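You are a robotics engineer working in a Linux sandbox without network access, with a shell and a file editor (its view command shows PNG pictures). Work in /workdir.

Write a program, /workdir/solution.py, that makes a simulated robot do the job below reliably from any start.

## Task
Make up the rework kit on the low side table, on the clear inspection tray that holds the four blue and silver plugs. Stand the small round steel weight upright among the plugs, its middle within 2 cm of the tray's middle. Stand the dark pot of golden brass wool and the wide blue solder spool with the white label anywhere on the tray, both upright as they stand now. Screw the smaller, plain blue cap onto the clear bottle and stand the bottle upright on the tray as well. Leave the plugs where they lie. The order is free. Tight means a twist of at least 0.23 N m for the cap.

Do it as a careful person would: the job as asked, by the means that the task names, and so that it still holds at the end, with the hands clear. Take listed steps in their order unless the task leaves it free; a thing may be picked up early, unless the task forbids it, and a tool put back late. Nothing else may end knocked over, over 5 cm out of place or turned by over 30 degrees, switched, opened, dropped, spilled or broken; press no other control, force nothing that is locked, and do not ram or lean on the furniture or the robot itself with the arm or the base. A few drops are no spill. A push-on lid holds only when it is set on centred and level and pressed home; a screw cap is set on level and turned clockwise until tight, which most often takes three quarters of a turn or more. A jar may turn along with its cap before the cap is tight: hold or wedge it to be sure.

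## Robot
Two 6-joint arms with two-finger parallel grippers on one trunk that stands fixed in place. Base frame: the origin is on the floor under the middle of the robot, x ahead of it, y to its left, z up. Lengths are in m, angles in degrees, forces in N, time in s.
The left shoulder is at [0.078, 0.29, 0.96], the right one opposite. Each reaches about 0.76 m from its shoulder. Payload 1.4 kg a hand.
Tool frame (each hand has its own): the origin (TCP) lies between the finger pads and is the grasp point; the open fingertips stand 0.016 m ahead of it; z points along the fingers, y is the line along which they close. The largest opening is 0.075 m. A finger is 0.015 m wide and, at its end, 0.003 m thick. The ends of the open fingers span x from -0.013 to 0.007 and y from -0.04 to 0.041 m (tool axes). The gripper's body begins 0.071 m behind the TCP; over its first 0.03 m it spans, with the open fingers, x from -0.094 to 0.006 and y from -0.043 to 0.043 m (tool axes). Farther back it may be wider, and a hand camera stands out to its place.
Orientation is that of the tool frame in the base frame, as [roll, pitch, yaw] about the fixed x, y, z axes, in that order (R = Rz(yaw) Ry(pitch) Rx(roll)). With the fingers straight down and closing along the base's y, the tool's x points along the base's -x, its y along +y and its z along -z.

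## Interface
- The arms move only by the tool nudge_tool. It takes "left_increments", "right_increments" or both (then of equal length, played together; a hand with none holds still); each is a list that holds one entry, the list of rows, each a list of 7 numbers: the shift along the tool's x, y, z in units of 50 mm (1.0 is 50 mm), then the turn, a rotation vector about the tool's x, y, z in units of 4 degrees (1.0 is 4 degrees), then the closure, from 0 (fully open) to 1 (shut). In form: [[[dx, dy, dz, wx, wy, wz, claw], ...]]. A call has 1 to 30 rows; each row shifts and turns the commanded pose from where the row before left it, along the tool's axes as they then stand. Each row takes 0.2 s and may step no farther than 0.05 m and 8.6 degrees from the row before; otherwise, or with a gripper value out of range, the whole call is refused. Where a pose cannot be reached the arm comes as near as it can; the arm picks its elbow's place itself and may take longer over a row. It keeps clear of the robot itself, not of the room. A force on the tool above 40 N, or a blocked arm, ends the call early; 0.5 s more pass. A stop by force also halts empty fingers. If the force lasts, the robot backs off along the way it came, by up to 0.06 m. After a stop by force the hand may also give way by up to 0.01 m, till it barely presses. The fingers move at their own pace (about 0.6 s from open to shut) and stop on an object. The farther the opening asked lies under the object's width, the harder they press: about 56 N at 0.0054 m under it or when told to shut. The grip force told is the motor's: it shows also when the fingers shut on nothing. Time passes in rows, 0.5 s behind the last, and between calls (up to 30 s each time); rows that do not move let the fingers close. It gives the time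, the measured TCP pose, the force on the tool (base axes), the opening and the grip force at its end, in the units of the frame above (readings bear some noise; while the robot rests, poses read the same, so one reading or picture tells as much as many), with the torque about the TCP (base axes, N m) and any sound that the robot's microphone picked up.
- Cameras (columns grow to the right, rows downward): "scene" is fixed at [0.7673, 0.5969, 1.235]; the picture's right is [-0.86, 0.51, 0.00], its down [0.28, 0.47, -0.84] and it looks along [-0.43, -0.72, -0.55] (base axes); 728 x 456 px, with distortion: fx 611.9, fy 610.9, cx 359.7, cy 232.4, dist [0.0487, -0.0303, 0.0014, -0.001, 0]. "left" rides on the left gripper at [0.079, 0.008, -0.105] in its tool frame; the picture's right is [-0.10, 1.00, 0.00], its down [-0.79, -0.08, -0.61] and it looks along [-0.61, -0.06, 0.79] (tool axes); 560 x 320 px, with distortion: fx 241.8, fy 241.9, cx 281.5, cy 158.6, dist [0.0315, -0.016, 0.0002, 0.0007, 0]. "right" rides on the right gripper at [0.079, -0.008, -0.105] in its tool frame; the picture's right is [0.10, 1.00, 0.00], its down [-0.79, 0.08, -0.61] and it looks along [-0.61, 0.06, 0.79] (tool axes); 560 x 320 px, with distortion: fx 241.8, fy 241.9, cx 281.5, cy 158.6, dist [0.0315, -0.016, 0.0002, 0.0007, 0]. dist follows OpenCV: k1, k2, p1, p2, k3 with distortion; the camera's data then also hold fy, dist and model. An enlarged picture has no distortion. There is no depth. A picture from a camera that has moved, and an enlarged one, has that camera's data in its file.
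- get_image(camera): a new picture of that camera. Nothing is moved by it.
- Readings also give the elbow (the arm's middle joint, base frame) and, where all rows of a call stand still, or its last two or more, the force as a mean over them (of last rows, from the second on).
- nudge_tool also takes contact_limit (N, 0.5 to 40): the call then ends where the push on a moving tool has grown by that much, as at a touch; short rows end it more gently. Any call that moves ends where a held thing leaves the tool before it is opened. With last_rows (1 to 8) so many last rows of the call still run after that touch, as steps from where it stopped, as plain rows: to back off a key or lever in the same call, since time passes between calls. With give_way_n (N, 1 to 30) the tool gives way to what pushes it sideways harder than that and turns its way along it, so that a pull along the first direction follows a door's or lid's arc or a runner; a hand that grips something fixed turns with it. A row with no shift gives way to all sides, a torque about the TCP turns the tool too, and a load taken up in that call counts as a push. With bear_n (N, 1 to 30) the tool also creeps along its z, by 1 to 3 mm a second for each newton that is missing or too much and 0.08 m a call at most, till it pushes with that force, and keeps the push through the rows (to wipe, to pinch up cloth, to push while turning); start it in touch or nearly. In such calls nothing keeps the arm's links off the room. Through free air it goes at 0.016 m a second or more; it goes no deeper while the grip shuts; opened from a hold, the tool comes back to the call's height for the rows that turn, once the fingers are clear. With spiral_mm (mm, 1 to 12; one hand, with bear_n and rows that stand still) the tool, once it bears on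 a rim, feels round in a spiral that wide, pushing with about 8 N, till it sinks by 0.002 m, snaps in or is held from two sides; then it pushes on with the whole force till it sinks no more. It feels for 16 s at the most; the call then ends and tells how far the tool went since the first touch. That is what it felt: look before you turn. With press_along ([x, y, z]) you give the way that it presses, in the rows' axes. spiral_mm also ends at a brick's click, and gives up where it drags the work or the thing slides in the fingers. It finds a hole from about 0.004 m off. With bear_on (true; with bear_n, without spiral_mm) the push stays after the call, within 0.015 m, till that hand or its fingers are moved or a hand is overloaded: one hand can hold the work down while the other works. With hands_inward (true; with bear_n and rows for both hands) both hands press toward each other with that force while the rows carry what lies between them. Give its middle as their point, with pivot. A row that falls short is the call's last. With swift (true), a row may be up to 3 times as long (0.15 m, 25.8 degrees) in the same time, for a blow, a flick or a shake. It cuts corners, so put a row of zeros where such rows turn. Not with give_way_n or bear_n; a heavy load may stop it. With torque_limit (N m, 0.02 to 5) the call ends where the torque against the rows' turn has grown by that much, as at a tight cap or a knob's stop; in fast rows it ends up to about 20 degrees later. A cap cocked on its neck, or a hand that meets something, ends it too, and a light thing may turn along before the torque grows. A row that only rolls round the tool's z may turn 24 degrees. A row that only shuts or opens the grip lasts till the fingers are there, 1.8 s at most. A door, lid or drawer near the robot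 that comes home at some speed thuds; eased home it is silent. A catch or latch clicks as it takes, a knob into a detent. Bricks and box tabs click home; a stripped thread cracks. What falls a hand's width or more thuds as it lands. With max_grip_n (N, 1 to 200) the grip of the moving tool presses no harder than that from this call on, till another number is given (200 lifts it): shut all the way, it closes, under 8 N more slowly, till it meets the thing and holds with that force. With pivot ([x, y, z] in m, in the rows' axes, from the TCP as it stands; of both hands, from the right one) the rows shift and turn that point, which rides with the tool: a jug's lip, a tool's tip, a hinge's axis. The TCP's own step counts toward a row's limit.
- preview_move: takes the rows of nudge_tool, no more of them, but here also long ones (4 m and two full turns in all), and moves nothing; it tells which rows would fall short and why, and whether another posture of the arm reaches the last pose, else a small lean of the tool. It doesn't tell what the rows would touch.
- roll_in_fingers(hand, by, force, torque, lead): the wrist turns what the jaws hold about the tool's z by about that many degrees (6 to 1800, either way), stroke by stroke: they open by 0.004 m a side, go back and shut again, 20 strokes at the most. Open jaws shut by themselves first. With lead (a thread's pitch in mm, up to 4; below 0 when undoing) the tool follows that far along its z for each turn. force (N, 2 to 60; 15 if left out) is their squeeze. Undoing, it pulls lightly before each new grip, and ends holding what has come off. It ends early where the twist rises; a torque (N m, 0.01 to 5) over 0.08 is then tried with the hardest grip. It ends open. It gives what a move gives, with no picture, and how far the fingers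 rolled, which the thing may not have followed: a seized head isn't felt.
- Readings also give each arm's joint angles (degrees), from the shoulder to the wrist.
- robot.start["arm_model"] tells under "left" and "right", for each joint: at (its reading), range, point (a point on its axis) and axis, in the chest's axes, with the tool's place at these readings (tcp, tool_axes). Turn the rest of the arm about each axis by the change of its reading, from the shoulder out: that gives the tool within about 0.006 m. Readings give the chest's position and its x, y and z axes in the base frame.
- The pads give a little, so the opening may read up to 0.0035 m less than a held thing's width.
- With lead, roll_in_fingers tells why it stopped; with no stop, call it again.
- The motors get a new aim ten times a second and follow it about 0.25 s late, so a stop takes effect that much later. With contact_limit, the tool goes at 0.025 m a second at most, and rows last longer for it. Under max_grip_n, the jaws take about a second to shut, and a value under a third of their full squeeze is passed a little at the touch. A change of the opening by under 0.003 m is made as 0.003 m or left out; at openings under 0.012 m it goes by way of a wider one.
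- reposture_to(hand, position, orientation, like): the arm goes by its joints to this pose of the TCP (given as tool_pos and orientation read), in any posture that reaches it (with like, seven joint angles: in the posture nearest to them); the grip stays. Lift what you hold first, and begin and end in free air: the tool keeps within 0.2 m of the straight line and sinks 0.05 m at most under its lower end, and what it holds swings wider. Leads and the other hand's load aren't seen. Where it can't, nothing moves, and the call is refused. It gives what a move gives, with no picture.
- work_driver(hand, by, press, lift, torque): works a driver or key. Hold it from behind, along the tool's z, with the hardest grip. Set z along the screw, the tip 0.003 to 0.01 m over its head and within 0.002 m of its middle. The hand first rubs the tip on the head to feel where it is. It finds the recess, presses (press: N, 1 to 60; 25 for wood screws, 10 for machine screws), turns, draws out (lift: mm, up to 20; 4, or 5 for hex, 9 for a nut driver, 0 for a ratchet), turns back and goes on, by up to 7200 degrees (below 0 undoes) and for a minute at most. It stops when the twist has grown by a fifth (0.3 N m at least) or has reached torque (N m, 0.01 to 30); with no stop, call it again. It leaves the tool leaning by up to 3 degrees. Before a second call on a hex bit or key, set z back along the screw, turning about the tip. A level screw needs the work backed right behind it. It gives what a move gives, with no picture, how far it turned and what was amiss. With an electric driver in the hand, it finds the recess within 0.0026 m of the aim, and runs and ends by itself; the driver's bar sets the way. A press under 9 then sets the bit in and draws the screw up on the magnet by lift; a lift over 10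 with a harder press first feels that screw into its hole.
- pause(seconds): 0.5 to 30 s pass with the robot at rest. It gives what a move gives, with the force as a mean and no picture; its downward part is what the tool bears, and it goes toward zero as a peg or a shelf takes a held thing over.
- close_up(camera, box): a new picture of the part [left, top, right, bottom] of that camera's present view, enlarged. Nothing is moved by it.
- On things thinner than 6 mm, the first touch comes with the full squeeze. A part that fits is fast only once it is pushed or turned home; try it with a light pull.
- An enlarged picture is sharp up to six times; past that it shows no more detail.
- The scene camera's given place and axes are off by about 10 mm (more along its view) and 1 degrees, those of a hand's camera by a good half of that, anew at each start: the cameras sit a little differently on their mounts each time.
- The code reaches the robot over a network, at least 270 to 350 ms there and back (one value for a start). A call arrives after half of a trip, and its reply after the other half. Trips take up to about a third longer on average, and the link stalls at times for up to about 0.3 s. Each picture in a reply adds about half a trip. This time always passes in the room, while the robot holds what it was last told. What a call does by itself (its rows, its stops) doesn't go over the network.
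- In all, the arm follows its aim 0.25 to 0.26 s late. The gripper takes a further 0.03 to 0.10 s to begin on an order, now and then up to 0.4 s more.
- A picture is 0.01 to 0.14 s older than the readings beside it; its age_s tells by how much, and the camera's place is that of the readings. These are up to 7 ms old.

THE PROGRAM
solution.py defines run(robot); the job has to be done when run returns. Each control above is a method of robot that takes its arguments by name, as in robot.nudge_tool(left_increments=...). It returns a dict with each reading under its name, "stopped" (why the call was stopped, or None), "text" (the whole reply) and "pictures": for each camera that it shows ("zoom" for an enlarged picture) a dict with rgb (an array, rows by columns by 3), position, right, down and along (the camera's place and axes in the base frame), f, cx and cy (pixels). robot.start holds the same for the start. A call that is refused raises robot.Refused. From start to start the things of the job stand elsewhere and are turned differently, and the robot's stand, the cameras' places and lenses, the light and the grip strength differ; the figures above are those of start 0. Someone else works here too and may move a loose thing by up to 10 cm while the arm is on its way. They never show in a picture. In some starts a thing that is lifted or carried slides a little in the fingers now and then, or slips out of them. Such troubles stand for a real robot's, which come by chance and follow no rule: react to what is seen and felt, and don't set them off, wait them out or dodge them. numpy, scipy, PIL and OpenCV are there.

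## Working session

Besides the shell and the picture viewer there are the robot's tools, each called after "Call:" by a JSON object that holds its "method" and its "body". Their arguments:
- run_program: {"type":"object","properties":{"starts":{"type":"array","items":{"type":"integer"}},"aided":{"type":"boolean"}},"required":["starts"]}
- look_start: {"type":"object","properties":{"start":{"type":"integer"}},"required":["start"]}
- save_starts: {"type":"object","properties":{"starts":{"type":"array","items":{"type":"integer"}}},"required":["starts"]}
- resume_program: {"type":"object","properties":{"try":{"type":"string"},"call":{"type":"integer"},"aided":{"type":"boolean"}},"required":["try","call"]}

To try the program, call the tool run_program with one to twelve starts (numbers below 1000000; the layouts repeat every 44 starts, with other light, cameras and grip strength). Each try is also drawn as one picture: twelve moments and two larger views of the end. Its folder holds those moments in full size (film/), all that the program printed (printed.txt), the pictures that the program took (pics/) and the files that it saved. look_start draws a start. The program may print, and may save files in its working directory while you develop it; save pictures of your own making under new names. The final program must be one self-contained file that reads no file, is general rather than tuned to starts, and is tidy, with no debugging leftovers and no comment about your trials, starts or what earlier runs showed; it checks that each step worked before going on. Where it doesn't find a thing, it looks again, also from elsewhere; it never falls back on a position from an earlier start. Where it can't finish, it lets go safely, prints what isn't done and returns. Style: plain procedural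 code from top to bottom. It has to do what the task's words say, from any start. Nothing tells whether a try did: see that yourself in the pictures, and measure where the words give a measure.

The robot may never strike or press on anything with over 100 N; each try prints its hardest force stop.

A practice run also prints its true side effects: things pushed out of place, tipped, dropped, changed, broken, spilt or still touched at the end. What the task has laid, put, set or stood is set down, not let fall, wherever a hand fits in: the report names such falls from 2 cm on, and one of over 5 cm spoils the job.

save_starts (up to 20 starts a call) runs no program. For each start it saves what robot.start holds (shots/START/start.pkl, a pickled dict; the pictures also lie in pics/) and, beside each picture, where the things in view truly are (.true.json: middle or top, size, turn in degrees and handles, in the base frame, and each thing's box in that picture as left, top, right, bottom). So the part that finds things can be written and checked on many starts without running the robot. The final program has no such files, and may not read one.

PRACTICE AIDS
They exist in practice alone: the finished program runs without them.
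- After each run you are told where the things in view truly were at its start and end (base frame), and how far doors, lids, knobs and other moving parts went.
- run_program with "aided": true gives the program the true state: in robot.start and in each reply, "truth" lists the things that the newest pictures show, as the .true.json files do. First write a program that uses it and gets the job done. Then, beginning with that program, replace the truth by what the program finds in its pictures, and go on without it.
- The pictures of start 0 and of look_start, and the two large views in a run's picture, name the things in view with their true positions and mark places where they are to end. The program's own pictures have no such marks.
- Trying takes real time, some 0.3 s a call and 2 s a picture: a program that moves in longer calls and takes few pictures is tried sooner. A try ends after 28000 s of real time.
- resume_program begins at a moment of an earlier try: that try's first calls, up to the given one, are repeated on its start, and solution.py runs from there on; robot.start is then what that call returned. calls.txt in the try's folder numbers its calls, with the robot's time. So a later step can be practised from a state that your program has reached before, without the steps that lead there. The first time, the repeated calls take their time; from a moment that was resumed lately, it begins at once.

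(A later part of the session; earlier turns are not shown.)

```bash
cd /workdir; cat > summ2.py <<'E'
import json,pickle,sys,glob,os
import numpy as np
for s in sorted(int(x) for x in os.listdir('shots')):
    th={}
    for c in ['scene','left','right']:
        for t in json.load(open(f'shots/{s}/pics/000_{c}.true.json'))['things']:
            th[t['name']]=t
    d=pickle.load(open(f'shots/{s}/start.pkl','rb'))
    f=lambda n: '%.2f,%5.2f'%tuple(th[n]['centre'][:2]) if n in th else '   none   '
    print('%2d'%s,'tray',f('parts tray'),'%4d'%th['parts tray']['yaw'],'w',f('test weight'),'p',f('brass wool pot'),'s',f('solder spool'),'b',f('brine bottle'),'c',f('cap'),'z',th['parts tray']['foot_top_z'][0],'m',th.get('inspection machine take-up spool',{}).get('centre'),[n for n in th if n not in('parts tray','test weight','brass wool pot','solder spool','brine bottle','cap','data plug','inspection machine take-up spool')], d['left_orientation'],d['right_orientation'])
E
python3 summ2.py
python3 - <<'E'
import pickle,numpy as np,cv2
for k in range(4):
    ims=[pickle.load(open(f'/workdir/shots/{s}/start.pkl','rb'))['pictures']['scene']['rgb'] for s in range(k*12,min(44,k*12+12))]
    ims=[cv2.putText(i.copy(),str(k*12+j),(10,40),0,1.2,(255,255,0),3) for j,i in enumerate(ims)]
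    while len(ims)<12: ims.append(ims[0]*0)
    m=np.vstack([np.hstack(ims[r*3:r*3+3]) for r in range(4)])
    cv2.imwrite(f'/tmp/m{k}.png',m[:,:,::-1])
E
```

```text
 0 tray 0.61, 0.02   90 w 0.36, 0.10 p 0.44, 0.11 s 0.45,-0.01 b 0.38,-0.11 c 0.35, 0.02 z 0.66 m [0.649, 0.03, 1.175] [] [179.8, 0.3, 179.8] [179.5, 0.0, -179.9]
 1 tray 0.64,-0.03   90 w 0.35, 0.07 p 0.48, 0.07 s 0.47,-0.04 b 0.39,-0.17 c 0.38,-0.03 z 0.66 m None [] [179.8, 0.4, 179.8] [179.5, 0.1, -179.8]
 2 tray 0.65,-0.03   90 w 0.36, 0.09 p 0.45, 0.10 s 0.48,-0.04 b 0.46,-0.16 c 0.39,-0.03 z 0.66 m None [] [-179.6, -0.1, 179.7] [179.6, 0.2, 179.9]
 3 tray 0.53, 0.23  173 w 0.38,-0.07 p 0.47, 0.05 s 0.62, 0.02 b 0.65,-0.11 c 0.53,-0.07 z 0.66 m [0.42, 0.349, 1.175] [] [179.7, 0.2, 180.0] [179.5, 0.0, 179.9]
 4 tray 0.71,-0.00   90 w 0.44, 0.13 p 0.52, 0.14 s 0.54, 0.05 b 0.43,-0.14 c 0.45,-0.00 z 0.66 m None [] [179.9, 0.5, 179.8] [179.6, -0.1, -180.0]
 5 tray 0.59, 0.09 -168 w 0.41,-0.09 p 0.48,-0.21 s 0.60,-0.12 b 0.72,-0.20 c 0.58,-0.21 z 0.66 m [0.47, -0.001, 1.175] [] [179.9, 0.4, 179.7] [179.5, 0.3, 179.9]
 6 tray 0.63, 0.03  135 w 0.35,-0.06 p 0.45,-0.06 s 0.54,-0.10 b 0.52,-0.29 c 0.45,-0.16 z 0.66 m [0.473, 0.021, 1.175] [] [179.3, -0.2, -179.4] [179.5, 0.1, -179.9]
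 7 tray 0.67, 0.12  129 w 0.39,-0.01 p 0.47, 0.04 s 0.60,-0.07 b 0.65,-0.16 c 0.49,-0.12 z 0.66 m [0.544, 0.091, 1.175] [] [-179.6, 0.9, 179.9] [-180.0, -0.6, -179.8]
 8 tray 0.63, 0.01  100 w 0.45, 0.19 p 0.35, 0.11 s 0.45, 0.01 b 0.38,-0.09 c 0.35, 0.03 z 0.66 m [0.649, 0.08, 1.175] [] [179.8, 0.2, 179.9] [179.6, -0.1, -179.8]
 9 tray 0.68,-0.05   85 w 0.47, 0.07 p 0.50,-0.02 s 0.47,-0.10 b 0.32,-0.21 c 0.37,-0.08 z 0.66 m None [] [179.2, 0.2, -179.8] [179.5, -0.1, -179.9]
10 tray 0.66,-0.03   84 w 0.44, 0.06 p 0.37, 0.09 s 0.43,-0.04 b 0.33,-0.11 c 0.35,-0.04 z 0.66 m [0.649, 0.03, 1.175] [] [179.2, 0.1, -179.9] [179.5, 0.0, -179.9]
11 tray 0.48, 0.15  180 w 0.32,-0.16 p 0.42,-0.04 s 0.51,-0.01 b 0.61,-0.10 c 0.48,-0.11 z 0.66 m [0.37, 0.299, 1.175] [] [179.8, 0.3, 179.8] [179.6, 0.1, -180.0]
12 tray 0.55, 0.22 -164 w 0.40,-0.09 p 0.39, 0.01 s 0.56, 0.03 b 0.63,-0.08 c 0.53,-0.07 z 0.66 m [0.42, 0.349, 1.175] [] [-179.6, -0.1, 179.7] [-179.8, 0.2, -179.8]
13 tray 0.66, 0.05  135 w 0.47,-0.01 p 0.41,-0.08 s 0.55,-0.07 b 0.58,-0.19 c 0.48,-0.13 z 0.66 m [0.544, 0.091, 1.175] [] [179.9, 0.4, -180.0] [179.4, 0.3, 180.0]
14 tray 0.62,-0.03   90 w 0.35, 0.14 p 0.41, 0.05 s 0.46,-0.06 b 0.35,-0.15 c 0.36,-0.03 z 0.66 m None [] [-179.7, -0.1, 179.8] [179.5, 0.2, -180.0]
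15 tray 0.66,-0.12   90 w 0.44, 0.03 p 0.41,-0.04 s 0.50,-0.14 b 0.39,-0.20 c 0.40,-0.12 z 0.66 m None [] [-179.3, 0.1, 179.8] [179.6, 0.3, 179.9]
16 tray 0.67,-0.08   90 w 0.49, 0.03 p 0.42, 0.02 s 0.51,-0.07 b 0.51,-0.22 c 0.41,-0.08 z 0.66 m [0.599, 0.03, 1.175] [] [179.9, 0.4, 179.9] [179.7, 0.0, 179.9]
17 tray 0.66, 0.02   90 w 0.43, 0.14 p 0.49, 0.07 s 0.49,-0.04 b 0.40,-0.12 c 0.40, 0.02 z 0.66 m None [] [179.3, -0.2, -179.9] [179.3, 0.4, -180.0]
18 tray 0.53, 0.15  180 w 0.39,-0.06 p 0.46,-0.16 s 0.56,-0.01 b 0.66,-0.09 c 0.53,-0.11 z 0.66 m None [] [-179.9, 0.9, 179.3] [179.6, 0.0, -179.9]
19 tray 0.70,-0.03   90 w 0.55, 0.13 p 0.47, 0.05 s 0.54,-0.11 b 0.42,-0.17 c 0.44,-0.03 z 0.66 m None [] [179.6, -0.4, -179.9] [179.7, 0.0, -180.0]
20 tray 0.69, 0.02  124 w 0.49,-0.02 p 0.42,-0.08 s 0.54,-0.13 b 0.52,-0.31 c 0.48,-0.20 z 0.66 m None [] [-179.7, -0.3, -179.8] [179.5, 0.3, -180.0]
21 tray 0.67,-0.06   87 w 0.43, 0.13 p 0.47,-0.05 s 0.37,-0.11 b 0.50,-0.17 c 0.39,-0.03 z 0.66 m None [] [179.3, -0.1, -179.8] [179.6, 0.3, -180.0]
22 tray 0.61,-0.00   92 w 0.32, 0.15 p 0.44, 0.12 s 0.45,-0.02 b 0.39,-0.11 c 0.35, 0.01 z 0.66 m [0.649, -0.02, 1.175] [] [179.8, 0.5, 179.9] [179.5, 0.2, -179.9]
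23 tray 0.64, 0.10  135 w 0.41, 0.07 p 0.48, 0.04 s 0.55,-0.03 b 0.54,-0.16 c 0.46,-0.08 z 0.66 m None [] [-179.7, 0.3, 179.9] [-179.9, 0.2, -179.7]
24 tray 0.62, 0.03  135 w 0.33,-0.10 p 0.47,-0.05 s 0.53,-0.10 b 0.51,-0.24 c 0.44,-0.15 z 0.66 m [0.473, 0.233, 1.175] [] [-179.5, -0.1, 179.7] [-179.6, 0.1, -179.9]
25 tray 0.64, 0.00   84 w 0.39, 0.17 p 0.42, 0.09 s 0.46,-0.01 b 0.44,-0.11 c 0.36, 0.02 z 0.66 m None [] [179.7, 0.3, 179.9] [179.5, -0.1, 179.9]
26 tray 0.61, 0.02   90 w 0.44, 0.14 p 0.36, 0.18 s 0.45,-0.01 b 0.34,-0.11 c 0.35, 0.02 z 0.66 m [0.649, 0.03, 1.175] [] [179.7, 0.5, 179.9] [179.7, 0.0, 180.0]
27 tray 0.66,-0.01   81 w 0.43, 0.18 p 0.45, 0.08 s 0.47,-0.00 b 0.47,-0.11 c 0.37, 0.02 z 0.66 m None [] [179.6, 0.0, 179.8] [179.7, -0.1, -179.9]
28 tray 0.63, 0.12  140 w 0.40, 0.07 p 0.49,-0.01 s 0.55,-0.05 b 0.59,-0.15 c 0.46,-0.11 z 0.66 m None [] [-179.9, 0.4, -180.0] [179.6, -0.1, 180.0]
29 tray 0.62,-0.03   90 w 0.45, 0.07 p 0.36, 0.05 s 0.46,-0.06 b 0.45,-0.14 c 0.36,-0.03 z 0.66 m None [] [179.4, 0.0, -179.8] [179.5, 0.2, -180.0]
30 tray 0.66,-0.12   90 w 0.40,-0.01 p 0.50, 0.02 s 0.50,-0.15 b 0.46,-0.26 c 0.40,-0.12 z 0.66 m None [] [-179.4, 0.1, 179.8] [179.5, 0.1, -179.5]
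31 tray 0.67,-0.02   80 w 0.41, 0.12 p 0.41, 0.04 s 0.49,-0.06 b 0.47,-0.16 c 0.39,-0.03 z 0.66 m None [] [-179.0, 0.5, 179.8] [179.7, -0.2, -179.9]
32 tray 0.66,-0.17   90 w 0.45,-0.04 p 0.47,-0.12 s 0.49,-0.20 b 0.42,-0.30 c 0.40,-0.17 z 0.66 m None [] [179.6, -0.6, -179.8] [179.6, 0.3, 180.0]
33 tray 0.66,-0.03   90 w 0.43, 0.04 p 0.50, 0.04 s 0.50,-0.06 b 0.36,-0.16 c 0.40,-0.03 z 0.66 m None [] [179.5, -0.1, -179.8] [179.5, 0.2, 179.9]
34 tray 0.66,-0.02   90 w 0.49, 0.15 p 0.42, 0.10 s 0.49,-0.05 b 0.35,-0.13 c 0.40,-0.02 z 0.66 m [0.699, -0.07, 1.175] [] [179.3, -0.1, -179.8] [179.5, 0.2, -179.9]
35 tray 0.48, 0.16  180 w 0.41,-0.12 p 0.35,-0.02 s 0.51, 0.00 b 0.60,-0.04 c 0.48,-0.10 z 0.66 m [0.37, 0.299, 1.175] [] [-179.3, 0.1, 179.9] [-179.8, 0.3, -179.9]
36 tray 0.66, 0.13   90 w 0.49, 0.20 p 0.38, 0.24 s 0.50, 0.10 b 0.49,-0.01 c 0.40, 0.13 z 0.66 m [0.699, 0.08, 1.175] [] [-179.9, -0.9, -179.9] [179.4, 0.0, -179.8]
37 tray 0.67,-0.01   91 w 0.53, 0.05 p 0.47, 0.17 s 0.45,-0.04 b 0.35,-0.10 c 0.36, 0.02 z 0.66 m None [] [179.8, 0.2, 179.8] [179.7, 0.0, 180.0]
38 tray 0.66,-0.07   90 w 0.43, 0.09 p 0.50, 0.03 s 0.48,-0.08 b 0.48,-0.21 c 0.40,-0.07 z 0.66 m [0.699, 0.13, 1.175] [] [-179.6, 0.2, 179.8] [179.7, -0.2, 180.0]
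39 tray 0.69,-0.03   90 w 0.47, 0.13 p 0.53, 0.04 s 0.53,-0.09 b 0.51,-0.18 c 0.43,-0.03 z 0.66 m [0.649, 0.08, 1.175] [] [-179.4, 0.1, 179.8] [179.4, 0.1, -180.0]
40 tray 0.61, 0.03   90 w 0.41, 0.19 p 0.45, 0.08 s 0.45, 0.01 b 0.40,-0.08 c 0.35, 0.03 z 0.66 m [0.649, 0.08, 1.175] [] [179.7, 0.2, -179.9] [179.1, 0.3, -179.6]
41 tray 0.66,-0.08   90 w 0.51, 0.06 p 0.40, 0.01 s 0.50,-0.05 b 0.43,-0.22 c 0.40,-0.08 z 0.66 m [0.599, 0.03, 1.175] [] [179.8, 0.4, 179.8] [179.6, -0.1, -180.0]
42 tray 0.64,-0.02  102 w 0.42, 0.16 p 0.33, 0.08 s 0.43,-0.08 b 0.32,-0.14 c 0.35,-0.01 z 0.66 m [0.649, -0.02, 1.175] [] [179.3, -0.3, 179.9] [179.5, 0.1, 180.0]
43 tray 0.62, 0.02   90 w 0.37, 0.11 p 0.39, 0.18 s 0.45,-0.01 b 0.39,-0.10 c 0.36, 0.02 z 0.66 m None [] [179.9, 0.3, 179.8] [179.4, 0.3, -179.9]
```

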